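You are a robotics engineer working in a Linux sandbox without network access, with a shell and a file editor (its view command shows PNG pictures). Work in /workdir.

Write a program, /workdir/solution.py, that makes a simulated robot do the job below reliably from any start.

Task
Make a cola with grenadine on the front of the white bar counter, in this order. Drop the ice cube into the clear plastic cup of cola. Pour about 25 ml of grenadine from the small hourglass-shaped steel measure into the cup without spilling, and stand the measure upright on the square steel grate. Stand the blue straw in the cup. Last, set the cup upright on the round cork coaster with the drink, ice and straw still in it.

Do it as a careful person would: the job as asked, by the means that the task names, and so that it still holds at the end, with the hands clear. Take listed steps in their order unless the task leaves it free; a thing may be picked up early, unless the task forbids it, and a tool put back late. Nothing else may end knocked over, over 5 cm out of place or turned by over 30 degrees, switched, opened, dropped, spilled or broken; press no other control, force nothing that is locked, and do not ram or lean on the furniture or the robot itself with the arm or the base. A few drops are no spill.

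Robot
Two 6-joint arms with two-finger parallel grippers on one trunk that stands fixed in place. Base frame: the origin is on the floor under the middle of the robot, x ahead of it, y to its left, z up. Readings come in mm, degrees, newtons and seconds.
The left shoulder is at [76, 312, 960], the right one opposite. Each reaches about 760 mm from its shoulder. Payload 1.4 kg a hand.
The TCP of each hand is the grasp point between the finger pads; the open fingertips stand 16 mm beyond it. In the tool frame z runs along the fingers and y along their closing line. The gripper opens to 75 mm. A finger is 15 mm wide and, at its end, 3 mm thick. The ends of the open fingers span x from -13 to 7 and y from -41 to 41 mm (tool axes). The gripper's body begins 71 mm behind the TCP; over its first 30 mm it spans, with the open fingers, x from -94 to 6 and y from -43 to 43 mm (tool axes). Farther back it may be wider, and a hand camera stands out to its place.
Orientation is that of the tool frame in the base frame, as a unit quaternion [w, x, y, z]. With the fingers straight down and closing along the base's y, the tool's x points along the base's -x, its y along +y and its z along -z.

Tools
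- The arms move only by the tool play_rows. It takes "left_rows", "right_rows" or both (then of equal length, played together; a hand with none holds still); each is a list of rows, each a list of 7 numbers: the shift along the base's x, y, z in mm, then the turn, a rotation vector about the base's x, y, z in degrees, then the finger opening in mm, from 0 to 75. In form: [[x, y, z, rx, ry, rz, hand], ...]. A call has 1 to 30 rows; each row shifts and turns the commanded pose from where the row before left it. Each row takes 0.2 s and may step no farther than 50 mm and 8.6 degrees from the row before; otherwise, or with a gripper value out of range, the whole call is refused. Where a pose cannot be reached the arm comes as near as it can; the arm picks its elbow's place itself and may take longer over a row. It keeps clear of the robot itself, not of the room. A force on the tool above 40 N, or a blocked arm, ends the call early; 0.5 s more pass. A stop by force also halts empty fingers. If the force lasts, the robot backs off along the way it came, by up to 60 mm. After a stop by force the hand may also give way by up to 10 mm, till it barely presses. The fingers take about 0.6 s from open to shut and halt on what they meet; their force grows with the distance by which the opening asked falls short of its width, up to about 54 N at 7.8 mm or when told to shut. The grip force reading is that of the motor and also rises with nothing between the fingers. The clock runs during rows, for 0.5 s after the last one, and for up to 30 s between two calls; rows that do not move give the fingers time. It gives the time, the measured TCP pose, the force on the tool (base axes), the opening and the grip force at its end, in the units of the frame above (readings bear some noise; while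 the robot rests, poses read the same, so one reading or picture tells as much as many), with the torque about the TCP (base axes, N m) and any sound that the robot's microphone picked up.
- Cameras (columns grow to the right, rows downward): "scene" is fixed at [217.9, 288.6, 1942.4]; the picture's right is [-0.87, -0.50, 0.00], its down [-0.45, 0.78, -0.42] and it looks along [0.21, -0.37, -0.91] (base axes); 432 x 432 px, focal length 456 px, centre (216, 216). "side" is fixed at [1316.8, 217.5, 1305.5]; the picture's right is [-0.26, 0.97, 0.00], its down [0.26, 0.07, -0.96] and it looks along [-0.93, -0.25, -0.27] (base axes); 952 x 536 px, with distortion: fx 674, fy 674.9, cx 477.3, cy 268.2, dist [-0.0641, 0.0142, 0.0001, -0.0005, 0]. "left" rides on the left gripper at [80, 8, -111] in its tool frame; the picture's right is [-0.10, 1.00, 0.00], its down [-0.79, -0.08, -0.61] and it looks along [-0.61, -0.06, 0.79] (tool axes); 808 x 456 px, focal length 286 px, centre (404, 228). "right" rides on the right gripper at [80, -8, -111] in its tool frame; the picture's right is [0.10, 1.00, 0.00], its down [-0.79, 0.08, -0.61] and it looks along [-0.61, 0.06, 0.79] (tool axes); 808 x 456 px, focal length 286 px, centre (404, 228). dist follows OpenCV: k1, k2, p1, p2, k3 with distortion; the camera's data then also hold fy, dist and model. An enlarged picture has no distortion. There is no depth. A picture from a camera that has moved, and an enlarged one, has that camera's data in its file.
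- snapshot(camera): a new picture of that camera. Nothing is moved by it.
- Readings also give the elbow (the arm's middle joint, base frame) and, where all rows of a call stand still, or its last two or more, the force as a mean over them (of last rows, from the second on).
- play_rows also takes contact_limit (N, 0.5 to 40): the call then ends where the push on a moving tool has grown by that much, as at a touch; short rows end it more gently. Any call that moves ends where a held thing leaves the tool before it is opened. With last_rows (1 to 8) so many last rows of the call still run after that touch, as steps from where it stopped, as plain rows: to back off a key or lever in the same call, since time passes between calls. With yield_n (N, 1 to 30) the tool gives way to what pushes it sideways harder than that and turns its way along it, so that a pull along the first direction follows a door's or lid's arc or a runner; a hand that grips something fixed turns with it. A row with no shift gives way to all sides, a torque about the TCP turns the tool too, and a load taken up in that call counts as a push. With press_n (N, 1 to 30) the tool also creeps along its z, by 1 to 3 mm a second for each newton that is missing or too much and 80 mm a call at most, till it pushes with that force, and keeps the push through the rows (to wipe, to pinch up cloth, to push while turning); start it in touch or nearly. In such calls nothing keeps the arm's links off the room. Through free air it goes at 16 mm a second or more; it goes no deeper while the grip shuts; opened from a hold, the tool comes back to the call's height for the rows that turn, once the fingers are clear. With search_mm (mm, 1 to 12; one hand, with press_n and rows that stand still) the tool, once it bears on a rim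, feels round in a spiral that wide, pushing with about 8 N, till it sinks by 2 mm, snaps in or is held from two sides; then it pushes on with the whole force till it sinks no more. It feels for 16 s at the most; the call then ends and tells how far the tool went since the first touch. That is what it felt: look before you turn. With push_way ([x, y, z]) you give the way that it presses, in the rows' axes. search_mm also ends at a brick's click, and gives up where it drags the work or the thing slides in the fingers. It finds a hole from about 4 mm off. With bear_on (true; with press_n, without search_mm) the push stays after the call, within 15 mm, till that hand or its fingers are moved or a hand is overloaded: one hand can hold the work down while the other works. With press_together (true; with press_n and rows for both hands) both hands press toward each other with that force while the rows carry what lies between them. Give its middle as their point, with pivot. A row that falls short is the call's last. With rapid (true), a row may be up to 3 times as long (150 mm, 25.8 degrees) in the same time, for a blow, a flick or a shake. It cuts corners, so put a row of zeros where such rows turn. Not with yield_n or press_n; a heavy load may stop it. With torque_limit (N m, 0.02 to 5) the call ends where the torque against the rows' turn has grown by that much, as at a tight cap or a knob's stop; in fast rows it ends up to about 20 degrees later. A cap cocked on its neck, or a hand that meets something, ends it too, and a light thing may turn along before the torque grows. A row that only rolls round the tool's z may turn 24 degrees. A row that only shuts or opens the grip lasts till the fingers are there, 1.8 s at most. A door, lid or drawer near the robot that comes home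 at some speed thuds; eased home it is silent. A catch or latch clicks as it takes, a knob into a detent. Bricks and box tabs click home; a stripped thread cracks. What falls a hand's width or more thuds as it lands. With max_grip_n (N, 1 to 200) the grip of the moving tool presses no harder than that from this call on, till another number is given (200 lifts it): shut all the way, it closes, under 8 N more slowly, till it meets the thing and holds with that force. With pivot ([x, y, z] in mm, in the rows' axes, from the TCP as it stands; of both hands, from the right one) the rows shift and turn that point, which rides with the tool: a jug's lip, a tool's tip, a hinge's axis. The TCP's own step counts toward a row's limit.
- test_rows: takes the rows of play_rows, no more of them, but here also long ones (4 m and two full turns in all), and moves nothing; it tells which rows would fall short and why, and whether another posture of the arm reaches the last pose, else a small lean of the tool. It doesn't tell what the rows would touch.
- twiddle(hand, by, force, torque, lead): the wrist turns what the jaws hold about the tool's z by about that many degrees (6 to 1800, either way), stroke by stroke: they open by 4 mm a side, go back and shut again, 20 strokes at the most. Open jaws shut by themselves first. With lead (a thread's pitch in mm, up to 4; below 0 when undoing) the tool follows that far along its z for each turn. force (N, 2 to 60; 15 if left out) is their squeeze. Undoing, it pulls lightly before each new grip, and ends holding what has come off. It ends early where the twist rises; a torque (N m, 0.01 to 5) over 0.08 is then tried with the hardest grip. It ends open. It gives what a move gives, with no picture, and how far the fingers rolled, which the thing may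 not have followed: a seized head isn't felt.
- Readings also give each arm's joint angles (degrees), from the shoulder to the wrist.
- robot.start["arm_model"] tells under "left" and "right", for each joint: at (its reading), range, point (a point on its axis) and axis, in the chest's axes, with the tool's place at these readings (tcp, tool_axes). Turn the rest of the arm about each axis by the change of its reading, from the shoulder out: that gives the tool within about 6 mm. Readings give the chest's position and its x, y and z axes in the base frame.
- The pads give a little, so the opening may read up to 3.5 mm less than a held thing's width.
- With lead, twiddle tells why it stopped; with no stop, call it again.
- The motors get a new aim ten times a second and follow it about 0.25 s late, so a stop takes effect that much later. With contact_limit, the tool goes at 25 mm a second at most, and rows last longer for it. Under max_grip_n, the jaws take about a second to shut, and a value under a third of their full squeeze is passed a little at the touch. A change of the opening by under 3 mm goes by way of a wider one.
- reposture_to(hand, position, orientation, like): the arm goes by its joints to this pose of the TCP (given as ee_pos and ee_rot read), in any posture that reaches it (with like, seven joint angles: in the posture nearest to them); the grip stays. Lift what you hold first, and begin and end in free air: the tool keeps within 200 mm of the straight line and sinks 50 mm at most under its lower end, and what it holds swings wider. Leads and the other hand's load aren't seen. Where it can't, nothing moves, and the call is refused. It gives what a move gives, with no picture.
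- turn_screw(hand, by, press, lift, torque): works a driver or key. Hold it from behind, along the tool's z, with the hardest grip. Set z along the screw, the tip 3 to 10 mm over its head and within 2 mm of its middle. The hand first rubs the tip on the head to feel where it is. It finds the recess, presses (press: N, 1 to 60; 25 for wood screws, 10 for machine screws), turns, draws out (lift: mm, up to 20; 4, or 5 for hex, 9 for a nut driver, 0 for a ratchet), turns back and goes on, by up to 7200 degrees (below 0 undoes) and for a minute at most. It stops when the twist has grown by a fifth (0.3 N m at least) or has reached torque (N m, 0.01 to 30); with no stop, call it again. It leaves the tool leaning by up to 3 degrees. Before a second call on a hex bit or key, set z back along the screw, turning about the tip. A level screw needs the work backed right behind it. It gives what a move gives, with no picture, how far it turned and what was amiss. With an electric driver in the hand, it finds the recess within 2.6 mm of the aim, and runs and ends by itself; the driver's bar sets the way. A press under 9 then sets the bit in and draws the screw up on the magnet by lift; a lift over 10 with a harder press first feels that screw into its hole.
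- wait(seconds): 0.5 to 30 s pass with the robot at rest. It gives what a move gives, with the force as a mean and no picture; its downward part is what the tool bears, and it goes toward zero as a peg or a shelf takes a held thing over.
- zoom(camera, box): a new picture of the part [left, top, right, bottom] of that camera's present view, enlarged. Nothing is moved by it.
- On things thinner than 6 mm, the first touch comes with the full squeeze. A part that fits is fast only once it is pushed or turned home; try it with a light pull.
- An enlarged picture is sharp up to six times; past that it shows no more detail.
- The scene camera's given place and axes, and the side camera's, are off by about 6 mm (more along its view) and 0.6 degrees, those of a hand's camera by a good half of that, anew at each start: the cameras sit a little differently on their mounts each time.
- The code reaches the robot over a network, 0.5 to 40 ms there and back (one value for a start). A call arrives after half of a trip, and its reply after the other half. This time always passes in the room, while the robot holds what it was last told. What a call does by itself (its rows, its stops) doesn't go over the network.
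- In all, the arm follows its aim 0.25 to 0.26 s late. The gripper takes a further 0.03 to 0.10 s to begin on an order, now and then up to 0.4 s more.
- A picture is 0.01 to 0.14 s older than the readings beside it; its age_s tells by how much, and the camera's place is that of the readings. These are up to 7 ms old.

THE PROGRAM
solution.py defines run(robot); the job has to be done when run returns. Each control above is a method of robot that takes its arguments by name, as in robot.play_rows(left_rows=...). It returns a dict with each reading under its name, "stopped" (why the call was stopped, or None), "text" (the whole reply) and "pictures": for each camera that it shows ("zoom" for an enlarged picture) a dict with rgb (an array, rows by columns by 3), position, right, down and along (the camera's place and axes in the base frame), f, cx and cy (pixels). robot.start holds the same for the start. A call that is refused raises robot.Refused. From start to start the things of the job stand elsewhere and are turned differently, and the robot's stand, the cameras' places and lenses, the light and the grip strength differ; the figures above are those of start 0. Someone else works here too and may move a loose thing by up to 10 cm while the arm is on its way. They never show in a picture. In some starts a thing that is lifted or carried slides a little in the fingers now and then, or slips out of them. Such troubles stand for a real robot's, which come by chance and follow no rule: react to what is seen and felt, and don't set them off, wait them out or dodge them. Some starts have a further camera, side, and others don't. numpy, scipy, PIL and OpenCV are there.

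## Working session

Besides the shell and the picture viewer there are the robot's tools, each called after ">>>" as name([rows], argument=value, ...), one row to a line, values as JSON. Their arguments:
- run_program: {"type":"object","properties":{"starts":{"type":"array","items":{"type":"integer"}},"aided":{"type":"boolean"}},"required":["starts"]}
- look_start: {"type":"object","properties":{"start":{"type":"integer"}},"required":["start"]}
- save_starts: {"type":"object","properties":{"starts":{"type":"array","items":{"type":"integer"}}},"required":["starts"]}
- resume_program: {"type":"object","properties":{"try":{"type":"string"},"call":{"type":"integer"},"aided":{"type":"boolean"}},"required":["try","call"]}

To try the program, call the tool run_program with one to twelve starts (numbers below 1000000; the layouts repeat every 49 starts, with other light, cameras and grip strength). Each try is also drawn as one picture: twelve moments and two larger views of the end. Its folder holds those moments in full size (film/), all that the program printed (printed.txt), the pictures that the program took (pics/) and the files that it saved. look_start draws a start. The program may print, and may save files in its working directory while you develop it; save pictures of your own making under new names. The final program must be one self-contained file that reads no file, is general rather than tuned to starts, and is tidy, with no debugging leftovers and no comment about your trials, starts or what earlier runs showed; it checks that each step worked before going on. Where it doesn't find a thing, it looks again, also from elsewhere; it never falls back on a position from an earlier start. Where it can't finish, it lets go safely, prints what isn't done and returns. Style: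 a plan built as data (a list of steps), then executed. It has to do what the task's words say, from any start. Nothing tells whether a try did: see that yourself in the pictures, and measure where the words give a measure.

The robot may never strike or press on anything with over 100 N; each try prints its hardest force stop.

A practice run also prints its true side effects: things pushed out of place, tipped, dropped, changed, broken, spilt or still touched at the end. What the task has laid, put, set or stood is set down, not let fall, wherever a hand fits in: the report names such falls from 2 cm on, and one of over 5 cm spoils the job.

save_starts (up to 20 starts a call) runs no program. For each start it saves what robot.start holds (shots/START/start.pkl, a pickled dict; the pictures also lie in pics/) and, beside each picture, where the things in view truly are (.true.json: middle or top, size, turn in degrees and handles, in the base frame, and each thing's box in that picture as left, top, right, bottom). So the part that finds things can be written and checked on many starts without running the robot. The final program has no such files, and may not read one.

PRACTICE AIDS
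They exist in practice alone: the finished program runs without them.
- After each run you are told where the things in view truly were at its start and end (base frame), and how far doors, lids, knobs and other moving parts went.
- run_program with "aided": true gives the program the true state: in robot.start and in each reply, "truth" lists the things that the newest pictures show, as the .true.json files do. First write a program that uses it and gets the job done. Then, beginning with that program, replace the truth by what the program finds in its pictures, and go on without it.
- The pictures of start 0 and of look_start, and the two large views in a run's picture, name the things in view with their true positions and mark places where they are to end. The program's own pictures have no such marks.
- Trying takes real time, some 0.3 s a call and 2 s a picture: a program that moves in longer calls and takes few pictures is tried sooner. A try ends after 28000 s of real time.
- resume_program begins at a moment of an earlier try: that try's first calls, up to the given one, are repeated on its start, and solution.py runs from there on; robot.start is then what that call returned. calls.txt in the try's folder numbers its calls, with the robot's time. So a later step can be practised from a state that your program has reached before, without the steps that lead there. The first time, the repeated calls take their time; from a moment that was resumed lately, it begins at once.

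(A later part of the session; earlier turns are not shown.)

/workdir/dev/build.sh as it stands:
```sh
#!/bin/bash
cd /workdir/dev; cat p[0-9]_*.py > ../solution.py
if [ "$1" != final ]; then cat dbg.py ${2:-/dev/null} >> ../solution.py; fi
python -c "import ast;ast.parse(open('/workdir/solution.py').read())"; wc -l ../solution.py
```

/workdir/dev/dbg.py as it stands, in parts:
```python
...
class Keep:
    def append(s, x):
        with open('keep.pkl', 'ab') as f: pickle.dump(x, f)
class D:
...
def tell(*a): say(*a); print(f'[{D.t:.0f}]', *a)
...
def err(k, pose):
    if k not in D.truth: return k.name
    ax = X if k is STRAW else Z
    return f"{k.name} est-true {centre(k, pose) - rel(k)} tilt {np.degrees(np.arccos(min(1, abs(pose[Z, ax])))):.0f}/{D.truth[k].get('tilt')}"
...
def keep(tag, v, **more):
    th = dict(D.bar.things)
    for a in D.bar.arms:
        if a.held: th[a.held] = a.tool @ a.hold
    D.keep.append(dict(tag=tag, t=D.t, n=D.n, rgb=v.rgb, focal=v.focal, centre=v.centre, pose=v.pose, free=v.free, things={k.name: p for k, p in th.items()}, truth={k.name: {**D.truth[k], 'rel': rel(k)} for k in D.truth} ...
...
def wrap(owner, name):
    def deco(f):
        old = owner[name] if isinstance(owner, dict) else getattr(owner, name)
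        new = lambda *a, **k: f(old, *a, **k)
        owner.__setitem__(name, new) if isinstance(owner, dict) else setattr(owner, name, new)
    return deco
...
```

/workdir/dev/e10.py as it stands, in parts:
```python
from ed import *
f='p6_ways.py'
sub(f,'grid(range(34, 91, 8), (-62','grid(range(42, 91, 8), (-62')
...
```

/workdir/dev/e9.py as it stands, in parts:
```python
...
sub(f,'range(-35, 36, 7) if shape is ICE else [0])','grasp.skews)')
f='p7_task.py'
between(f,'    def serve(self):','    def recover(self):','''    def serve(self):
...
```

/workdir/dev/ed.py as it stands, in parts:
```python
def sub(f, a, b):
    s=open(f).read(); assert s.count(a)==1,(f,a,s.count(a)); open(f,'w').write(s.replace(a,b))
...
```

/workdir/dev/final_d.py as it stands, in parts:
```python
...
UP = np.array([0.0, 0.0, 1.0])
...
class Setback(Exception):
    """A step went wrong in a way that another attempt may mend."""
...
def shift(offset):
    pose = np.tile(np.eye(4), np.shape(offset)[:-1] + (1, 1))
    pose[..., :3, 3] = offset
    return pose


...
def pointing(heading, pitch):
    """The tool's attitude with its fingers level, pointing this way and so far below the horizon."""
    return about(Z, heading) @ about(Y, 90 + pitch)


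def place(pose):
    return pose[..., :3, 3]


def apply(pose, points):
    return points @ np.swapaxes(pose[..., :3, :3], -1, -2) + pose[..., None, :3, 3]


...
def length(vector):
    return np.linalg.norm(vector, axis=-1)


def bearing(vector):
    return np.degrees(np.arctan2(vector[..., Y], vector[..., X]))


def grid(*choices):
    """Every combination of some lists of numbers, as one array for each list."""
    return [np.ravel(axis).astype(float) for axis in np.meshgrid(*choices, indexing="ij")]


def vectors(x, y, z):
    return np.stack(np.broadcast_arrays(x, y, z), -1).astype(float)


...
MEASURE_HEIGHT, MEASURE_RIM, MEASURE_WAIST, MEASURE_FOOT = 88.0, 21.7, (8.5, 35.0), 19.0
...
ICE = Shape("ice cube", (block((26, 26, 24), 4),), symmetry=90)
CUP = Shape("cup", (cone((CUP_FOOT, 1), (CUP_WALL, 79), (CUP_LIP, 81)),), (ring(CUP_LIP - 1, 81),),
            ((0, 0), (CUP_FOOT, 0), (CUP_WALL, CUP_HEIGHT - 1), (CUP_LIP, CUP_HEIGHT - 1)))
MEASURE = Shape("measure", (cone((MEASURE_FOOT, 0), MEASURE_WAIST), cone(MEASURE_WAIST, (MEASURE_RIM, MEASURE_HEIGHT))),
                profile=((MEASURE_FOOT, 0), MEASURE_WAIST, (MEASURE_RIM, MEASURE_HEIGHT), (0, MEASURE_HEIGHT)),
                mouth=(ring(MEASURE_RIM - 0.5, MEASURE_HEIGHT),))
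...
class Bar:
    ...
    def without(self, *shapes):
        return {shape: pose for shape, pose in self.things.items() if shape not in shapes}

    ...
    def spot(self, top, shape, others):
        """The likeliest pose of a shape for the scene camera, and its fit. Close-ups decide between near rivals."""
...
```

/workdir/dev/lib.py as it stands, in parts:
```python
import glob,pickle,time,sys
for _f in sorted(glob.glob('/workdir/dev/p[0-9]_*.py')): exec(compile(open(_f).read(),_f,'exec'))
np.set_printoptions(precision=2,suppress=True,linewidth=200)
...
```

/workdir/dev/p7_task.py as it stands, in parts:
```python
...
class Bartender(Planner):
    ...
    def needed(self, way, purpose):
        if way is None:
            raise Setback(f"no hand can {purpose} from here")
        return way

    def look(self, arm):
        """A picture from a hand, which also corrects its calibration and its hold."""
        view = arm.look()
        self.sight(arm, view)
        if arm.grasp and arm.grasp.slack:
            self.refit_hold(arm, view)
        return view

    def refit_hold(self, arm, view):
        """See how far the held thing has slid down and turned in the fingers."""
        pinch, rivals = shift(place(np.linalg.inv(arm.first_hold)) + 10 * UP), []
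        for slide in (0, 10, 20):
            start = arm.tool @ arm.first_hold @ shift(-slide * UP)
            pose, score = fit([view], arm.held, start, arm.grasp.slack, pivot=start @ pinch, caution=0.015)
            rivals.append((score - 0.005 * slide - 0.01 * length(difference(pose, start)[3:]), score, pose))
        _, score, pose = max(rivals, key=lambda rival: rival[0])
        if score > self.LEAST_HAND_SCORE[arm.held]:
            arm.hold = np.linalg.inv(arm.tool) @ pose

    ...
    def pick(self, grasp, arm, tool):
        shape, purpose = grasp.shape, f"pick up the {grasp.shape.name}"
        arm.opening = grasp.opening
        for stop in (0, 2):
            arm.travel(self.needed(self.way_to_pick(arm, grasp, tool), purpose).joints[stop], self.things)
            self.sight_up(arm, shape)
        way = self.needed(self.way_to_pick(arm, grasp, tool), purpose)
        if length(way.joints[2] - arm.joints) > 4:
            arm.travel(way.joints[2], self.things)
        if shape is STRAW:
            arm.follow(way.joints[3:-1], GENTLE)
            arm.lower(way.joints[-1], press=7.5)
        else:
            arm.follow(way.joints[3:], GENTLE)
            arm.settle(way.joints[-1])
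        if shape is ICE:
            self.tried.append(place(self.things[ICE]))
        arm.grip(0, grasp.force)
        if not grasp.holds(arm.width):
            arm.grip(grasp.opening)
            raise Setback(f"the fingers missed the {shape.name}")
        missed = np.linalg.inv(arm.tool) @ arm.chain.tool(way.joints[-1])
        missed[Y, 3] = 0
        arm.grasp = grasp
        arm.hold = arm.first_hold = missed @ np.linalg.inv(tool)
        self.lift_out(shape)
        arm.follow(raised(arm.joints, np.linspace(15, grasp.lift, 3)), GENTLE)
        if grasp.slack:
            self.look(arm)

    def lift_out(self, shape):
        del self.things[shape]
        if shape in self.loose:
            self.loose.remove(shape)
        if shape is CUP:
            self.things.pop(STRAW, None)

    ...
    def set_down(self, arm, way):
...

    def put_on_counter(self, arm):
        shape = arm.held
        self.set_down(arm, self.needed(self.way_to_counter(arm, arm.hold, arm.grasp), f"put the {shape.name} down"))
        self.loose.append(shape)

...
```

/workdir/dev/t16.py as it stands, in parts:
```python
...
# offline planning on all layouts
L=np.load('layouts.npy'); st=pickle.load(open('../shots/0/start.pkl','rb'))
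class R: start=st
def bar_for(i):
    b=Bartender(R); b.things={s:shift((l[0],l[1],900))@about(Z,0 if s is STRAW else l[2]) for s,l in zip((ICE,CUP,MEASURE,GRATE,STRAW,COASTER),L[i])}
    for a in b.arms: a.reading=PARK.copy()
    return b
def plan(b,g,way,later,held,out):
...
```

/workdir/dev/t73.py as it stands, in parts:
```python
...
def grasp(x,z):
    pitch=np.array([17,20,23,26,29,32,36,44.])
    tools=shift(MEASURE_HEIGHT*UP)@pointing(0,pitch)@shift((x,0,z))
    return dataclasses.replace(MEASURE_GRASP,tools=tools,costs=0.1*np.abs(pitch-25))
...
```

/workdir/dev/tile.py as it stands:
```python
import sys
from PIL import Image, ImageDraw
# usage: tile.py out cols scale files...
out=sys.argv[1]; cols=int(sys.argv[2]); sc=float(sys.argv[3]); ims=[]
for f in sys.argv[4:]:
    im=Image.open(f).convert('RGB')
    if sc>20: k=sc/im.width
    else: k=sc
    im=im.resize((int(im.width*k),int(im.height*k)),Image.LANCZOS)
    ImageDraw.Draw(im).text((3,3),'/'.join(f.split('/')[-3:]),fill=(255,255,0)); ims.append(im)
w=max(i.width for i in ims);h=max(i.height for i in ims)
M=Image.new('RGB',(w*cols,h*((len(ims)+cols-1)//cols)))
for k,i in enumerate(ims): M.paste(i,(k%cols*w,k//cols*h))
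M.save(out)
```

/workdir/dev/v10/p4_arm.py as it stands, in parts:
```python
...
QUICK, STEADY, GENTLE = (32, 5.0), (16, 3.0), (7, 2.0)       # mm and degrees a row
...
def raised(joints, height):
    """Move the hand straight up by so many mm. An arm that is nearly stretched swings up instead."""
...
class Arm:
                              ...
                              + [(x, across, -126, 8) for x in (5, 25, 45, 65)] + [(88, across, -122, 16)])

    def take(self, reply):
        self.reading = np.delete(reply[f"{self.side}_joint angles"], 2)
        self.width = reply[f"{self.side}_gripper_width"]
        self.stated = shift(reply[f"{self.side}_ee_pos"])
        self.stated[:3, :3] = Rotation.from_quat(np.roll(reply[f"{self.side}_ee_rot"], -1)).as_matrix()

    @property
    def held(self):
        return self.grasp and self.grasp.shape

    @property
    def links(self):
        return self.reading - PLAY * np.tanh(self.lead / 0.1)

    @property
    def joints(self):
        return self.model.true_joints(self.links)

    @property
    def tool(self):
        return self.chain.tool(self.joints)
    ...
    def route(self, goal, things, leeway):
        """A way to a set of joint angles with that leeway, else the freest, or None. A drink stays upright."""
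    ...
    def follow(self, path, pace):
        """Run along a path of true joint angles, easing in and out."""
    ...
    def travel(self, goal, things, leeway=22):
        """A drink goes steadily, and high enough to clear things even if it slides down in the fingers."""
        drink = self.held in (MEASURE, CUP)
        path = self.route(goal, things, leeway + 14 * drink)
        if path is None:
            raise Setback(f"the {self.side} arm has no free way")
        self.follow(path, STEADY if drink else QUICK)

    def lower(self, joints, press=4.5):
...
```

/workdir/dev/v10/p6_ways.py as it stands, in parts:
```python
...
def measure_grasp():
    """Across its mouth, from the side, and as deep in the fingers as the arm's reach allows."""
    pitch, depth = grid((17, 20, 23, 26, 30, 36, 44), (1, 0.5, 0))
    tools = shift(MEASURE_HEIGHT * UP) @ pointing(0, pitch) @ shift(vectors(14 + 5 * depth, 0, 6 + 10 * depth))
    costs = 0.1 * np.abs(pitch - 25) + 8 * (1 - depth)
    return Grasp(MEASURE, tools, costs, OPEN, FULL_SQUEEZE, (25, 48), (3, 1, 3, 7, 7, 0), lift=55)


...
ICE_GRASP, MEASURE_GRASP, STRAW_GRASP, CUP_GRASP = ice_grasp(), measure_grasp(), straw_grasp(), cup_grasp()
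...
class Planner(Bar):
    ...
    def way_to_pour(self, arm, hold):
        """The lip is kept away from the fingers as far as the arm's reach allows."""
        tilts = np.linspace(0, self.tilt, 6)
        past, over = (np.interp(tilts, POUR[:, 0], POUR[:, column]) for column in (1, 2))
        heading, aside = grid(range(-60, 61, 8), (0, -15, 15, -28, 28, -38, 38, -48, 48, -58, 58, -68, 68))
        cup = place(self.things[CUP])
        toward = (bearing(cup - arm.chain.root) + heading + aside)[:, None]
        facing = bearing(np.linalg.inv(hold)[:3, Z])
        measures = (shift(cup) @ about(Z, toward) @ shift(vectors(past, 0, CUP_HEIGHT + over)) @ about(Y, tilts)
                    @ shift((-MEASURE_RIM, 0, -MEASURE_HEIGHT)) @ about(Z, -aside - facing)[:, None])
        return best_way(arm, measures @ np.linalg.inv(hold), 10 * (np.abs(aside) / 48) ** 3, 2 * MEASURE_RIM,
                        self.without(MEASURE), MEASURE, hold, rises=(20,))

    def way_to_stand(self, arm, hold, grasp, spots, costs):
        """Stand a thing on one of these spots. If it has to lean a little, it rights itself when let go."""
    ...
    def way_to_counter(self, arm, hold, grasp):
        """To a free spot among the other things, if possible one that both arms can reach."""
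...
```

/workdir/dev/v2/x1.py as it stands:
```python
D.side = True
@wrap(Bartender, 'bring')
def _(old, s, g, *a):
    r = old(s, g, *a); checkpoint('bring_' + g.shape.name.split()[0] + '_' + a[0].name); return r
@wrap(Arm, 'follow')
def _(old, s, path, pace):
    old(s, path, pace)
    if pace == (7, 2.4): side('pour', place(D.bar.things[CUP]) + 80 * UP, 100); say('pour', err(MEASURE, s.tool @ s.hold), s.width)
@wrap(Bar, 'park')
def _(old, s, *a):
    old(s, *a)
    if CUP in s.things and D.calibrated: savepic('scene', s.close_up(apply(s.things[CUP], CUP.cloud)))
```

```bash
cd /workdir/dev; cp final_d.py ../solution.py; cat ed.py; cat > e11.py <<'EOF'
from ed import *
sub('p6_ways.py', '''    """Across its mouth, from the side, and as deep in the fingers as the arm's reach allows."""
    pitch, depth = grid((17, 20, 23, 26, 30, 36, 44), (1, 0.5, 0))
    tools = shift(MEASURE_HEIGHT * UP) @ pointing(0, pitch) @ shift(vectors(14 + 5 * depth, 0, 6 + 10 * depth))
    costs = 0.1 * np.abs(pitch - 25) + 8 * (1 - depth)
''', '''    """Across its mouth, from the side, and as deep as the arm's reach allows: the rim has that far to slide."""
    pitch, depth = grid((17, 20, 23, 26, 29, 32, 35, 39, 44), (1, 0.75, 0.5, 0.25, 0))
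    tools = shift(MEASURE_HEIGHT * UP) @ pointing(0, pitch) @ shift(vectors(14 + 21 * depth, 0, 8 + 23 * depth))
    costs = 0.1 * np.abs(pitch - 24 - 10 * depth) + 10 * (1 - depth) + 6 * (1 - depth) ** 2
''')
sub('p6_ways.py', "self.without(MEASURE), MEASURE, hold, rises=(20,))", "self.without(MEASURE), MEASURE, hold, rises=(32,))")
sub('p4_arm.py', '''        drink = self.held in (MEASURE, CUP)
        path = self.route(goal, things, leeway + 14 * drink)
        if path is None:
            raise Setback(f"the {self.side} arm has no free way")
        self.follow(path, STEADY if drink else QUICK)
''', '''        slide = {MEASURE: 26, CUP: 14}.get(self.held, 0)
        path = self.route(goal, things, leeway + slide)
        if path is None:
            raise Setback(f"the {self.side} arm has no free way")
        self.follow(path, STEADY if slide else QUICK)
''')
sub('p4_arm.py', '''    @property
    def links(self):''', '''    @property
    def slide(self):
        """How far the held thing has slid in the fingers."""
        return length(place(np.linalg.inv(self.hold)) - place(np.linalg.inv(self.first_hold)))

    @property
    def links(self):''')
sub('p7_task.py', "for slide in (0, 10, 20):", "for slide in (0, 10, 20, 30, 40):")
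sub('p7_task.py', '''        self.lift_out(shape)
        arm.follow(raised(arm.joints, np.linspace(15, grasp.lift, 3)), GENTLE)
        if grasp.slack:
            self.look(arm)
''', '''        spot = place(self.things[shape])
        self.lift_out(shape)
        arm.follow(raised(arm.joints, np.linspace(15, grasp.lift, 3)), GENTLE)
        if grasp.slack:
            self.look(arm)
        if arm.slide > 13 and (back := self.way_to_stand(arm, arm.hold, grasp, spot[None], np.zeros(1))):
            self.put_on_counter(arm, back)
            raise Setback(f"the {shape.name} has slid in the fingers")
''')
sub('p7_task.py', '''    def put_on_counter(self, arm):
        shape = arm.held
        self.set_down(arm, self.needed(self.way_to_counter(arm, arm.hold, arm.grasp), f"put the {shape.name} down"))
''', '''    def put_on_counter(self, arm, way=None):
        shape, way = arm.held, way or self.way_to_counter(arm, arm.hold, arm.grasp)
        self.set_down(arm, self.needed(way, f"put the {shape.name} down"))
''')
EOF
python3 e11.py; cat > t74.py <<'EOF'
from t16 import *
for i in eval(sys.argv[1]):
    b=bar_for(i); out=[]; t0=time.time(); b.things.pop(ICE,0); g=MEASURE_GRASP
    h=plan(b,g,b.way_to_pour,b.way_to_grate,None,out)
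    if h:
        arm,tool=h; hold=np.linalg.inv(tool); w=b.way_to_pour(arm,hold); T=arm.chain.tool(w.joints[-1])
        down=(np.linalg.inv(T@hold)[:3,:3]@-UP); aside=(bearing(down)+180)%360-180
        r=apply(hold,np.array([[0,0,88.]]))[0]
        out.append('aside %.0f rim %s room %.0f'%(aside, r.round()[::2], (7-r[0])/np.sqrt(1-tool[2,2]**2)))
        plan(b,g,b.way_to_grate,None,h,out)
    print(i,*out,'%.0fs'%(time.time()-t0),flush=True)
EOF
(timeout 400 python3 t74.py "range(0,49,2)" > o1.txt &  timeout 400 python3 t74.py "range(1,49,2)" > o2.txt; wait); sort -n o1.txt o2.txt
```

```text
def sub(f, a, b):
    s=open(f).read(); assert s.count(a)==1,(f,a,s.count(a)); open(f,'w').write(s.replace(a,b))
def between(f, a, b, new):
    s=open(f).read(); i=s.index(a); j=s.index(b,i); open(f,'w').write(s[:i]+new+s[j:])
0 me:r32/1+0 >4 aside -28 rim [-35. -31.] room 50 >1 0s
1 me:l20/3+16 >21 aside 58 rim [-14.  -8.] room 22 >6 1s
2 me:r32/1+0 >7 aside -38 rim [-35. -31.] room 50 >1 1s
3 me:l26/1+7 >12 aside -48 rim [-25. -20.] room 35 >7 3s
4 me:r32/1+0 >22 aside 58 rim [-35. -31.] room 50 >1 2s
5 me:r35/1+0 >7 aside -38 rim [-35. -31.] room 51 >1 1s
6 me:r32/2+0 >13 aside -48 rim [-35. -31.] room 50 >1 3s
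7 me:r29/1+3 >20 aside -58 rim [-30. -25.] room 42 >1 2s
8 me:r35/1+0 >7 aside -38 rim [-35. -31.] room 51 >1 1s
9 me:r23/4+7 >20 aside -58 rim [-24. -19.] room 34 >1 1s
10 me:r35/1+0 >4 aside -28 rim [-35. -31.] room 51 >1 0s
11 me:r29/4+0 >31 aside -68 rim [-35. -31.] room 48 >1 1s
12 me:r29/5+0 >7 aside -38 rim [-35. -31.] room 48 >1 2s
13 me:r29/4+0 >8 aside -38 rim [-35. -31.] room 48 >1 1s
14 me:l32/1+0 >13 aside -48 rim [-35. -31.] room 50 RELAY[443  81] me:r35/1+0 >1 3s
15 me:r44/6+8 >13 aside -48 rim [-24. -19.] room 44 >1 2s
16 me:r35/1+0 RELAY[535  18] me:l32/1+0 >13 aside -48 rim [-35. -31.] room 50 RELAY[535  18] me:r35/1+0 >1 3s
17 me:r20/4+12 >20 aside -58 rim [-19. -14.] room 28 >1 1s
18 me:l23/5+7 >3 aside -15 rim [-24. -19.] room 34 >13 3s
19 me:r32/1+0 >7 aside -38 rim [-35. -31.] room 50 >1 1s
20 me:r26/4+3 >12 aside -48 rim [-30. -25.] room 41 >1 2s
21 me:r35/1+0 >13 aside -48 rim [-35. -31.] room 51 >1 2s
22 me:r32/1+0 >22 aside -58 rim [-35. -31.] room 50 >1 2s
23 me:r32/1+0 >20 aside -58 rim [-35. -31.] room 50 >1 3s
24 me:l32/1+0 >22 aside -58 rim [-35. -31.] room 50 RELAY[558  63] me:r35/1+0 >1 2s
25 me:r32/1+0 >4 aside 28 rim [-35. -31.] room 50 >1 0s
26 me:r32/1+0 >20 aside -58 rim [-35. -31.] room 50 >1 2s
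27 me:r35/1+0 >7 aside -38 rim [-35. -31.] room 51 >1 1s
28 me:r32/1+0 >4 aside -28 rim [-35. -31.] room 50 >1 0s
29 me:r32/1+0 >4 aside -28 rim [-35. -31.] room 50 >1 0s
30 me:r26/3+7 >7 aside -38 rim [-25. -20.] room 35 >1 1s
31 me:r35/1+0 RELAY[427 118] me:l20/4+12 >20 aside -58 rim [-19. -14.] room 28 >11 3s
32 me:r32/1+0 >20 aside -58 rim [-35. -31.] room 50 >1 2s
33 me:l32/1+0 >4 aside 28 rim [-35. -31.] room 50 RELAY[543 106] me:r20/1+16 >25 5s
34 me:l23/1+11 >4 aside -28 rim [-19. -14.] room 29 >5 1s
35 me:r35/1+0 >4 aside -28 rim [-35. -31.] room 51 >1 0s
36 me:r32/1+0 >14 aside -48 rim [-35. -31.] room 50 >1 1s
37 me:r32/1+0 >4 aside -28 rim [-35. -31.] room 50 >1 0s
38 me:r32/1+0 >9 aside -38 rim [-35. -31.] room 50 >1 1s
39 me:r26/4+3 >12 aside -48 rim [-30. -25.] room 41 >1 2s
40 me:r32/1+0 >20 aside -58 rim [-35. -31.] room 50 >1 2s
41 me:l26/4+3 >4 aside -28 rim [-30. -25.] room 41 RELAY[591 -86] me:r35/1+0 >1 1s
42 me:r32/1+0 >4 aside -28 rim [-35. -31.] room 50 >1 1s
43 me:r29/4+0 >21 aside 58 rim [-35. -31.] room 48 >1 2s
44 me:r32/1+0 >13 aside -48 rim [-35. -31.] room 50 >1 1s
45 me:r35/1+0 >13 aside -48 rim [-35. -31.] room 51 >1 2s
46 me:r23/4+7 >24 aside 58 rim [-24. -19.] room 34 >1 1s
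47 me:r32/1+0 >4 aside 28 rim [-35. -31.] room 50 >1 0s
48 me:r32/1+0 >22 aside 58 rim [-35. -31.] room 50 >1 2s
```

```bash
cd /workdir/dev; head -n -0 x1.py > x22.py; cat >> x22.py <<'EOF'
del PLAN[6:]
ATTEMPTS = 4
# the first time, the measure hangs lower than is believed
@wrap(Bartender, 'pick')
def _(old, s, g, arm, tool):
    if g is MEASURE_GRASP and not hasattr(D, 'slid'):
        r = apply(np.linalg.inv(tool), np.array([[0, 0, 88.]]))[0]; room = (7 - r[0]) / np.sqrt(1 - tool[2, 2] ** 2)
        D.slid = min((20, 29, 38)[int(place(s.things[CUP])[0]) % 3], room - 9); tell('test slide', D.slid, 'room', room)
        tool = shift(D.slid * UP) @ tool
    return old(s, g, arm, tool)
@wrap(Bartender, 'look')
def _(old, s, arm):
    if arm.held is MEASURE and D.slid:
        d, D.slid = D.slid, 0
        arm.follow(raised(arm.joints, np.array([-10, -d])), GENTLE)
        arm.hold = arm.first_hold = arm.first_hold @ shift(d * UP)
        tell('SLID', err(MEASURE, arm.tool @ arm.hold), arm.width)
    v = old(s, arm)
    if arm.held is MEASURE:
        keep('hold', v, first=arm.first_hold, tool=arm.tool); tell('slide %.0f' % arm.slide, err(MEASURE, arm.tool @ arm.hold), arm.width)
    return v
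EOF
./build.sh dev x22.py; mkdir -p old; cd old; cp ../v10/p*.py .; sed 's#/workdir/dev/p\[#/workdir/dev/old/p[#' ../lib.py > lib.py; sed "s#'layouts.npy'#'../layouts.npy'#; s#'../shots#'../../shots#" ../t16.py > t16.py; cp ../t74.py .; timeout 100 python3 t74.py "(1,3,14,18,31,33,34,41)"
```

```text
1960 ../solution.py
1 me:l20/2+8 >20 aside 58 rim [-14.  -6.] room 22 >6 1s
3 me:l23/1+0 >12 aside -48 rim [-19. -16.] room 28 >3 1s
14 me:r23/1+0 >31 aside -68 rim [-19. -16.] room 28 >1 2s
18 me:l20/1+4 >3 aside -15 rim [-16. -11.] room 25 >9 2s
31 me:r26/1+0 RELAY[427 118] me:l20/1+4 >20 aside -58 rim [-16. -11.] room 25 >11 2s
33 me:l23/1+0 >4 aside -28 rim [-19. -16.] room 28 RELAY[543 106] me:r20/1+4 >27 3s
34 me:l23/1+0 >4 aside -28 rim [-19. -16.] room 28 >6 1s
41 me:l23/1+0 >4 aside -28 rim [-19. -16.] room 28 RELAY[591 -86] me:r26/1+0 >1 1s
```

>>> run_program(starts=[697,708,690,686,700,701,719,692,729,726], aided=true)

```text
start 697: the program ran to its end; ended at 395 s after 287 calls; force stops 0; side effects: none; picture: runs/057_start697/film.png
truly, at the start (base frame, mm): ice cube middle [626.0, 142.0, 912.0], turned -152.0 degrees; clear plastic cup middle [639.0, -73.0, 941.0], turned 22.0 degrees; spirit measure middle [663.0, -345.0, 944.0], turned 15.0 degrees; drip tray grate middle [415.0, -455.0, 907.0], turned -11.0 degrees; paper straw middle [430.0, 170.0, 904.0], turned -90.0 degrees; cup lane top [639.0, -73.0, 904.0], turned 22.0 degrees; coaster middle [382.0, -229.0, 903.0], turned 169.0 degrees
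truly, at the end (base frame, mm): ice cube middle [646.0, -70.0, 918.0], turned -37.0 degrees; clear plastic cup middle [639.0, -73.0, 941.0], turned 22.0 degrees; spirit measure middle [417.0, -455.0, 958.0], turned -4.0 degrees; drip tray grate middle [415.0, -455.0, 907.0], turned -11.0 degrees; paper straw middle [430.0, 170.0, 904.0], turned -90.0 degrees; cup lane top [639.0, -73.0, 904.0], turned 22.0 degrees; coaster middle [382.0, -229.0, 903.0], turned 169.0 degrees
[142]   STOPPED stopped in row 8 (right hand): the held thing left the tool; the commanded pose is now the measured one
Trying to drop the ice cube into the cup: the right arm was stopped (stopped in row 8 (right hand): the held thing left the tool; the commanded pose is now the measured one).
Trying to drop the ice cube into the cup: the ice cube is not where it was.
[213]   STOPPED stopped in row 11 (right hand): the held thing left the tool; the commanded pose is now the measured one
Trying to drop the ice cube into the cup: the right arm was stopped (stopped in row 11 (right hand): the held thing left the tool; the commanded pose is now the measured one).
[268] test slide 20 room 40.88812131246321
[289] SLID measure est-true [-0.2  0.2 20.2] tilt 1/1 40.8
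[289] slide 21 measure est-true [-0.1 -0.2 -0.5] tilt 3/1 40.8
Trying to pour the grenadine into the cup: the measure has slid in the fingers.
[325] slide 1 measure est-true [ 0.2 -1.1 -0.3] tilt 2/1 40.3
[332] slide 1 measure est-true [ 1.5 -0.4 -0.7] tilt 2/3 40.3
[345] pour measure est-true [ 2.   0.  -0.5] tilt 68/68 40.2
The drink has risen by about 24 ml.
[381] slide 1 measure est-true [-0.4 -1.   1.8] tilt 1/1 40.2
The drink stands on the coaster.
[395] calls 287 real 984 cpu 76 MB 425

start 708: the program ran to its end; ended at 260 s after 156 calls; force stops 0; side effects: none; picture: runs/057_start708/film.png
truly, at the start (base frame, mm): ice cube middle [511.0, 196.0, 912.0], turned -64.0 degrees; clear plastic cup middle [529.0, 65.0, 941.0], turned 96.0 degrees; spirit measure middle [665.0, -181.0, 944.0], turned -86.0 degrees; drip tray grate middle [549.0, -317.0, 907.0], turned 128.0 degrees; paper straw middle [430.0, 270.0, 904.0], turned -90.0 degrees; cup lane top [529.0, 65.0, 904.0], turned 96.0 degrees; coaster middle [533.0, -63.0, 903.0], turned 97.0 degrees
truly, at the end (base frame, mm): ice cube middle [525.0, 71.0, 919.0], turned -64.0 degrees; clear plastic cup middle [529.0, 64.0, 941.0], turned 96.0 degrees; spirit measure middle [547.0, -316.0, 958.0], turned -96.0 degrees; drip tray grate middle [550.0, -317.0, 907.0], turned 128.0 degrees; paper straw middle [430.0, 270.0, 904.0], turned -90.0 degrees; cup lane top [529.0, 64.0, 904.0], turned 96.0 degrees; coaster middle [533.0, -63.0, 903.0], turned 97.0 degrees
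[127] test slide 20 room 42.01826199434449
[147] SLID measure est-true [-1.  -0.1 19.1] tilt 2/2 40.5
[147] slide 21 measure est-true [ 0.1  1.  -1.4] tilt 1/2 40.5
Trying to pour the grenadine into the cup: the measure has slid in the fingers.
[185] slide 2 measure est-true [0.1 0.9 0. ] tilt 1/1 38.9
[192] slide 3 measure est-true [-0.4  0.5  0.9] tilt 2/1 38.9
[209] pour measure est-true [-0.  -1.2  0.9] tilt 67/67 39.0
The drink has risen by about 23 ml.
[242] slide 2 measure est-true [ 1.4  2.5 -0.2] tilt 3/1 39.0
The drink stands on the coaster.
[260] calls 156 real 743 cpu 48 MB 321

start 690: the program ran to its end; ended at 249 s after 152 calls; force stops 0; side effects: none; picture: runs/057_start690/film.png
truly, at the start (base frame, mm): ice cube middle [420.0, 191.0, 912.0], turned -46.0 degrees; clear plastic cup middle [496.0, 104.0, 941.0], turned 94.0 degrees; spirit measure middle [662.0, -278.0, 944.0], turned 34.0 degrees; drip tray grate middle [432.0, -411.0, 907.0], turned -113.0 degrees; paper straw middle [430.0, 270.0, 904.0], turned -90.0 degrees; cup lane top [496.0, 104.0, 904.0], turned 94.0 degrees; coaster middle [515.0, -157.0, 903.0], turned 108.0 degrees
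truly, at the end (base frame, mm): ice cube middle [500.0, 101.0, 919.0], turned -11.0 degrees; clear plastic cup middle [496.0, 104.0, 941.0], turned 94.0 degrees; spirit measure middle [433.0, -413.0, 958.0], turned 15.0 degrees; drip tray grate middle [432.0, -411.0, 907.0], turned -113.0 degrees; paper straw middle [430.0, 270.0, 904.0], turned -90.0 degrees; cup lane top [496.0, 104.0, 904.0], turned 94.0 degrees; coaster middle [515.0, -157.0, 903.0], turned 108.0 degrees
[121] test slide 20 room 40.88812131246321
[140] SLID measure est-true [ 0.7  1.3 20.1] tilt 2/2 39.4
[140] slide 20 measure est-true [-0.5  0.8 -0.3] tilt 1/2 39.4
Trying to pour the grenadine into the cup: the measure has slid in the fingers.
[175] slide 2 measure est-true [0.6 2.5 0.4] tilt 0/2 38.3
[184] slide 2 measure est-true [ 0.4 -0.4  0. ] tilt 1/2 38.3
[198] pour measure est-true [-0.3  1.2  1.9] tilt 67/68 38.1
The drink has risen by about 26 ml.
[234] slide 1 measure est-true [-0.3 -3.2  1.7] tilt 1/1 38.1
The drink stands on the coaster.
[249] calls 152 real 737 cpu 47 MB 300

start 686: the program ran to its end; ended at 270 s after 190 calls; force stops 0; side effects: none; picture: runs/057_start686/film.png
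truly, at the start (base frame, mm): ice cube middle [529.0, 188.0, 912.0], turned 29.0 degrees; clear plastic cup middle [457.0, 13.0, 941.0], turned 21.0 degrees; spirit measure middle [645.0, -232.0, 944.0], turned -151.0 degrees; drip tray grate middle [459.0, -427.0, 907.0], turned -10.0 degrees; paper straw middle [430.0, 270.0, 904.0], turned -90.0 degrees; cup lane top [457.0, 13.0, 904.0], turned 21.0 degrees; coaster middle [419.0, -133.0, 903.0], turned -37.0 degrees
truly, at the end (base frame, mm): ice cube middle [450.0, 14.0, 919.0], turned -39.0 degrees; clear plastic cup middle [457.0, 12.0, 941.0], turned 21.0 degrees; spirit measure middle [461.0, -428.0, 958.0], turned 179.0 degrees; drip tray grate middle [459.0, -427.0, 907.0], turned -10.0 degrees; paper straw middle [430.0, 270.0, 904.0], turned -90.0 degrees; cup lane top [457.0, 12.0, 904.0], turned 21.0 degrees; coaster middle [419.0, -133.0, 903.0], turned -37.0 degrees
Trying to drop the ice cube into the cup: the ice cube is not where it was.
[140] test slide 29 room 49.52549294120804
[158] SLID measure est-true [-1.1  0.9 29.1] tilt 1/1 40.7
[158] slide 30 measure est-true [-0.2  1.3 -1.2] tilt 0/1 40.7
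Trying to pour the grenadine into the cup: the measure has slid in the fingers.
[195] slide 3 measure est-true [ 2.2  2.2 -1.3] tilt 1/2 38.7
[204] slide 2 measure est-true [1.2 1.  1. ] tilt 2/2 38.7
[218] pour measure est-true [-0.4  2.2  1.5] tilt 67/67 38.7
The drink has risen by about 23 ml.
[254] slide 4 measure est-true [1.  0.  0.2] tilt 2/1 38.7
The drink stands on the coaster.
[270] calls 190 real 714 cpu 55 MB 329

start 700: the program ran to its end; ended at 316 s after 189 calls; force stops 0; side effects: none; picture: runs/057_start700/film.png
truly, at the start (base frame, mm): ice cube middle [594.0, 192.0, 912.0], turned -80.0 degrees; clear plastic cup middle [578.0, 69.0, 941.0], turned 55.0 degrees; spirit measure middle [581.0, -78.0, 944.0], turned 138.0 degrees; drip tray grate middle [639.0, -343.0, 907.0], turned 63.0 degrees; paper straw middle [430.0, 270.0, 904.0], turned -90.0 degrees; cup lane top [578.0, 69.0, 904.0], turned 55.0 degrees; coaster middle [448.0, -77.0, 903.0], turned -44.0 degrees
truly, at the end (base frame, mm): ice cube middle [584.0, 60.0, 920.0], turned -56.0 degrees; clear plastic cup middle [580.0, 68.0, 941.0], turned 56.0 degrees; spirit measure middle [635.0, -342.0, 958.0], turned 89.0 degrees; drip tray grate middle [639.0, -343.0, 907.0], turned 63.0 degrees; paper straw middle [430.0, 270.0, 904.0], turned -90.0 degrees; cup lane top [580.0, 68.0, 904.0], turned 56.0 degrees; coaster middle [448.0, -77.0, 903.0], turned -44.0 degrees
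[122] test slide 20 room 42.01826199434449
[148] SLID measure est-true [ 1.6  0.4 19. ] tilt 2/2 39.4
[148] slide 19 measure est-true [0.7 0.6 0. ] tilt 2/2 39.4
Trying to pour the grenadine into the cup: the measure has slid in the fingers.
[196] slide 1 measure est-true [ 0.6 -1.9 -0.3] tilt 2/1 39.2
[202] slide 1 measure est-true [ 0.1  0.1 -1.5] tilt 1/2 39.2
[216] pour measure est-true [-1.5  1.  -0.4] tilt 68/68 39.1
The drink has risen by about 24 ml.
[284] slide 1 measure est-true [-2.7  1.5 -0.1] tilt 2/1 37.8
[297] slide 2 measure est-true [ 3.8 -2.6 -5.7] tilt 0/2 37.8
The drink stands on the coaster.
[316] calls 189 real 797 cpu 62 MB 303

start 701: the program ran to its end; ended at 263 s after 156 calls; force stops 0; side effects: none; picture: runs/057_start701/film.png
truly, at the start (base frame, mm): ice cube middle [605.0, 79.0, 912.0], turned 152.0 degrees; clear plastic cup middle [488.0, -14.0, 941.0], turned -94.0 degrees; spirit measure middle [577.0, -29.0, 944.0], turned 118.0 degrees; drip tray grate middle [527.0, -422.0, 907.0], turned 121.0 degrees; paper straw middle [430.0, 270.0, 904.0], turned -90.0 degrees; cup lane top [488.0, -14.0, 904.0], turned -94.0 degrees; coaster middle [583.0, -142.0, 903.0], turned -63.0 degrees
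truly, at the end (base frame, mm): ice cube middle [487.0, -20.0, 919.0], turned 142.0 degrees; clear plastic cup middle [488.0, -14.0, 941.0], turned -94.0 degrees; spirit measure middle [527.0, -425.0, 958.0], turned 98.0 degrees; drip tray grate middle [527.0, -422.0, 907.0], turned 121.0 degrees; paper straw middle [430.0, 270.0, 904.0], turned -90.0 degrees; cup lane top [488.0, -14.0, 904.0], turned -94.0 degrees; coaster middle [583.0, -142.0, 903.0], turned -63.0 degrees
[120] test slide 34.79015311702538 room 43.79015311702538
[144] SLID measure est-true [-2.1 -0.8 34.9] tilt 1/1 42.6
[144] slide 35 measure est-true [-1.   0.  -0.1] tilt 1/1 42.6
Trying to pour the grenadine into the cup: the measure has slid in the fingers.
[190] slide 1 measure est-true [-0.5 -0.4 -0.9] tilt 1/1 39.6
[197] slide 1 measure est-true [-1.7 -1.2  0.2] tilt 1/1 39.6
[211] pour measure est-true [-1.6 -0.7  1.1] tilt 67/67 39.9
The drink has risen by about 23 ml.
[247] slide 1 measure est-true [-3.7 -0.9 -1.3] tilt 0/1 39.9
The drink stands on the coaster.
[263] calls 156 real 771 cpu 54 MB 301

start 719: the program ran to its end; ended at 416 s after 248 calls; force stops 0; side effects: none; picture: runs/057_start719/film.png
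truly, at the start (base frame, mm): ice cube middle [753.0, 192.0, 912.0], turned -150.0 degrees; clear plastic cup middle [554.0, 241.0, 941.0], turned -89.0 degrees; spirit measure middle [620.0, 68.0, 944.0], turned 79.0 degrees; drip tray grate middle [815.0, -140.0, 907.0], turned 74.0 degrees; paper straw middle [580.0, 420.0, 904.0], turned -90.0 degrees; cup lane top [554.0, 241.0, 904.0], turned -89.0 degrees; coaster middle [531.0, -32.0, 903.0], turned 98.0 degrees
truly, at the end (base frame, mm): ice cube middle [548.0, 238.0, 920.0], turned 177.0 degrees; clear plastic cup middle [554.0, 241.0, 941.0], turned -89.0 degrees; spirit measure middle [776.0, -151.0, 958.0], turned 51.0 degrees; drip tray grate middle [815.0, -140.0, 907.0], turned 74.0 degrees; paper straw middle [580.0, 420.0, 904.0], turned -90.0 degrees; cup lane top [554.0, 241.0, 904.0], turned -89.0 degrees; coaster middle [531.0, -32.0, 903.0], turned 98.0 degrees
[119] drawn (array([-62.,   6.,   0.]), {'name': 'ice cube', 'centre': [691.0, 198.0, 912.0], 'size': [26.0, 26.0, 24.0], 'yaw': -150.0, 'tilt': 0, 'foot_top_z': [900.0, 924.0]}) ice cube est-true [-0.2 -0.6  0. ] tilt 0/0
[152] drawn (array([-80., -46.,   0.]), {'name': 'ice cube', 'centre': [611.0, 152.0, 912.0], 'size': [26.0, 26.0, 24.0], 'yaw': -147.0, 'tilt': 0, 'foot_top_z': [900.0, 924.0]}) ice cube est-true [ 0.3 -0.4  0. ] tilt 0/0
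[179] drawn (array([-38.,   2.,   0.]), {'name': 'ice cube', 'centre': [573.0, 154.0, 912.0], 'size': [26.0, 26.0, 24.0], 'yaw': -149.0, 'tilt': 0, 'foot_top_z': [900.0, 924.0]}) ice cube est-true [ 1.1 -0.6  0. ] tilt 0/0
[223] test slide 20 room 49.52549294120804
[248] SLID measure est-true [ 1.7  0.3 20. ] tilt 2/2 39.9
[248] slide 19 measure est-true [ 0.9 -0.8  0.5] tilt 2/2 39.9
Trying to pour the grenadine into the cup: the measure has slid in the fingers.
[292] slide 3 measure est-true [ 3.  -0.6 -0.2] tilt 1/1 38.3
[298] slide 2 measure est-true [ 2.6  0.8 -0.7] tilt 2/2 38.3
[314] pour measure est-true [ 2.  -0.7  1.3] tilt 67/67 38.0
The drink has risen by about 24 ml.
[389] slide 1 measure est-true [ 2.1  1.7 -0.4] tilt 0/2 40.4
[396] slide 0 measure est-true [ 1.1 -0.8 -5.2] tilt 8/5 40.4
The drink stands on the coaster.
[416] calls 248 real 975 cpu 97 MB 417

start 692: the program ran to its end; ended at 260 s after 157 calls; force stops 0; side effects: none; picture: runs/057_start692/film.png
truly, at the start (base frame, mm): ice cube middle [544.0, 238.0, 912.0], turned 142.0 degrees; clear plastic cup middle [463.0, 99.0, 941.0], turned -150.0 degrees; spirit measure middle [576.0, -64.0, 944.0], turned 108.0 degrees; drip tray grate middle [554.0, -295.0, 907.0], turned 103.0 degrees; paper straw middle [430.0, 270.0, 904.0], turned -90.0 degrees; cup lane top [463.0, 99.0, 904.0], turned -150.0 degrees; coaster middle [452.0, -140.0, 903.0], turned 2.0 degrees
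truly, at the end (base frame, mm): ice cube middle [461.0, 103.0, 919.0], turned 164.0 degrees; clear plastic cup middle [463.0, 99.0, 941.0], turned -150.0 degrees; spirit measure middle [553.0, -294.0, 958.0], turned 107.0 degrees; drip tray grate middle [554.0, -295.0, 907.0], turned 103.0 degrees; paper straw middle [430.0, 270.0, 904.0], turned -90.0 degrees; cup lane top [463.0, 99.0, 904.0], turned -150.0 degrees; coaster middle [452.0, -140.0, 903.0], turned 2.0 degrees
[119] test slide 20 room 49.52549294120804
[142] SLID measure est-true [-1.1 -0.2 20. ] tilt 2/2 40.3
[142] slide 21 measure est-true [-0.3  1.1 -1.7] tilt 0/2 40.3
Trying to pour the grenadine into the cup: the measure has slid in the fingers.
[186] slide 3 measure est-true [ 0.3  2.5 -0.9] tilt 1/1 37.7
[196] slide 3 measure est-true [-1.5  1.3  0.3] tilt 2/2 37.7
[211] pour measure est-true [-1.3  0.2 -0.7] tilt 68/68 37.2
The drink has risen by about 26 ml.
[243] slide 5 measure est-true [ 3.   3.3 -2.1] tilt 5/0 37.2
The drink stands on the coaster.
[260] calls 157 real 804 cpu 56 MB 300

start 729: the program ran to its end; ended at 263 s after 160 calls; force stops 0; side effects: none; picture: runs/057_start729/film.png
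truly, at the start (base frame, mm): ice cube middle [635.0, 153.0, 912.0], turned 72.0 degrees; clear plastic cup middle [599.0, -29.0, 941.0], turned 61.0 degrees; spirit measure middle [635.0, -161.0, 944.0], turned 137.0 degrees; drip tray grate middle [521.0, -385.0, 907.0], turned 180.0 degrees; paper straw middle [430.0, 270.0, 904.0], turned -90.0 degrees; cup lane top [599.0, -29.0, 904.0], turned 61.0 degrees; coaster middle [409.0, -65.0, 903.0], turned 8.0 degrees
truly, at the end (base frame, mm): ice cube middle [604.0, -33.0, 920.0], turned 68.0 degrees; clear plastic cup middle [599.0, -29.0, 941.0], turned 60.0 degrees; spirit measure middle [524.0, -386.0, 958.0], turned 118.0 degrees; drip tray grate middle [521.0, -385.0, 907.0], turned 180.0 degrees; paper straw middle [430.0, 270.0, 904.0], turned -90.0 degrees; cup lane top [599.0, -29.0, 904.0], turned 60.0 degrees; coaster middle [409.0, -65.0, 903.0], turned 8.0 degrees
[124] test slide 29 room 42.01826199434449
[145] SLID measure est-true [-0.1 -3.3 29.3] tilt 2/2 41.1
[145] slide 31 measure est-true [-1.5 -3.6 -1.6] tilt 1/2 41.1
Trying to pour the grenadine into the cup: the measure has slid in the fingers.
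[184] slide 1 measure est-true [-1.6 -2.4 -0.9] tilt 1/2 39.2
[190] slide 1 measure est-true [-2.9 -0.4 -0.5] tilt 1/1 39.2
[211] pour measure est-true [-3.6  0.7  0.1] tilt 68/69 39.3
The drink has risen by about 24 ml.
[246] slide 1 measure est-true [-1.5 -4.8 -0.4] tilt 2/2 38.8
The drink stands on the coaster.
[262] calls 160 real 771 cpu 48 MB 318

start 726: the program ran to its end; ended at 248 s after 156 calls; force stops 0; side effects: none; picture: runs/057_start726/film.png
truly, at the start (base frame, mm): ice cube middle [513.0, 150.0, 912.0], turned -42.0 degrees; clear plastic cup middle [556.0, 19.0, 941.0], turned -155.0 degrees; spirit measure middle [664.0, -69.0, 945.0], turned 153.0 degrees; drip tray grate middle [603.0, -303.0, 907.0], turned 125.0 degrees; paper straw middle [430.0, 270.0, 904.0], turned -90.0 degrees; cup lane top [556.0, 19.0, 904.0], turned -155.0 degrees; coaster middle [423.0, -161.0, 903.0], turned -114.0 degrees
truly, at the end (base frame, mm): ice cube middle [552.0, 18.0, 920.0], turned -30.0 degrees; clear plastic cup middle [557.0, 18.0, 941.0], turned -155.0 degrees; spirit measure middle [598.0, -303.0, 958.0], turned 123.0 degrees; drip tray grate middle [603.0, -303.0, 907.0], turned 125.0 degrees; paper straw middle [430.0, 270.0, 904.0], turned -90.0 degrees; cup lane top [557.0, 18.0, 904.0], turned -155.0 degrees; coaster middle [423.0, -161.0, 903.0], turned -114.0 degrees
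[114] test slide 29 room 49.52549294120804
[135] SLID measure est-true [-3.4  1.1 28.6] tilt 2/3 40.5
[135] slide 31 measure est-true [-2.1  1.  -2. ] tilt 3/3 40.5
Trying to pour the grenadine into the cup: the measure has slid in the fingers.
[175] slide 4 measure est-true [-1.1  1.9 -1.8] tilt 3/1 38.9
[182] slide 4 measure est-true [-1.5  1.1 -0.5] tilt 1/4 38.9
[198] pour measure est-true [-0.4  0.3  0.1] tilt 68/71 38.6
The drink has risen by about 25 ml.
[231] slide 5 measure est-true [ 0.5  3.1 -2.6] tilt 4/4 38.6
The drink stands on the coaster.
[248] calls 156 real 785 cpu 47 MB 302
```

```bash
cd /workdir; rm -f a.png; python3 dev/tile.py a.png 3 480 $(ls runs/057_start*/d*side_pour.jpg | head -6) $(ls runs/057_start{697,729,726}/d*[0-9]_pour.jpg); cd dev; ./build.sh final; mkdir -p v11; cp p*.py v11/; cp ../solution.py final_e.py; diff final_d.py final_e.py; awk 'length>120' ../solution.py | wc -l
```

```text
1766 ../solution.py
777a778,782
>     def slide(self):
>         """How far the held thing has slid in the fingers."""
>         return length(place(np.linalg.inv(self.hold)) - place(np.linalg.inv(self.first_hold)))
> 
>     @property
901,902c906,907
<         drink = self.held in (MEASURE, CUP)
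<         path = self.route(goal, things, leeway + 14 * drink)
---
>         slide = {MEASURE: 26, CUP: 14}.get(self.held, 0)
>         path = self.route(goal, things, leeway + slide)
905c910
<         self.follow(path, STEADY if drink else QUICK)
---
>         self.follow(path, STEADY if slide else QUICK)
1233,1236c1238,1241
<     """Across its mouth, from the side, and as deep in the fingers as the arm's reach allows."""
<     pitch, depth = grid((17, 20, 23, 26, 30, 36, 44), (1, 0.5, 0))
<     tools = shift(MEASURE_HEIGHT * UP) @ pointing(0, pitch) @ shift(vectors(14 + 5 * depth, 0, 6 + 10 * depth))
<     costs = 0.1 * np.abs(pitch - 25) + 8 * (1 - depth)
---
>     """Across its mouth, from the side, and as deep as the arm's reach allows: the rim has that far to slide."""
>     pitch, depth = grid((17, 20, 23, 26, 29, 32, 35, 39, 44), (1, 0.75, 0.5, 0.25, 0))
>     tools = shift(MEASURE_HEIGHT * UP) @ pointing(0, pitch) @ shift(vectors(14 + 21 * depth, 0, 8 + 23 * depth))
>     costs = 0.1 * np.abs(pitch - 24 - 10 * depth) + 10 * (1 - depth) + 6 * (1 - depth) ** 2
1356c1361
<                         self.without(MEASURE), MEASURE, hold, rises=(20,))
---
>                         self.without(MEASURE), MEASURE, hold, rises=(32,))
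1475c1480
<         for slide in (0, 10, 20):
---
>         for slide in (0, 10, 20, 30, 40):
1514a1520
>         spot = place(self.things[shape])
1518a1525,1527
>         if arm.slide > 13 and (back := self.way_to_stand(arm, arm.hold, grasp, spot[None], np.zeros(1))):
>             self.put_on_counter(arm, back)
>             raise Setback(f"the {shape.name} has slid in the fingers")
1542,1544c1551,1553
<     def put_on_counter(self, arm):
<         shape = arm.held
<         self.set_down(arm, self.needed(self.way_to_counter(arm, arm.hold, arm.grasp), f"put the {shape.name} down"))
---
>     def put_on_counter(self, arm, way=None):
>         shape, way = arm.held, way or self.way_to_counter(arm, arm.hold, arm.grasp)
>         self.set_down(arm, self.needed(way, f"put the {shape.name} down"))
0
```

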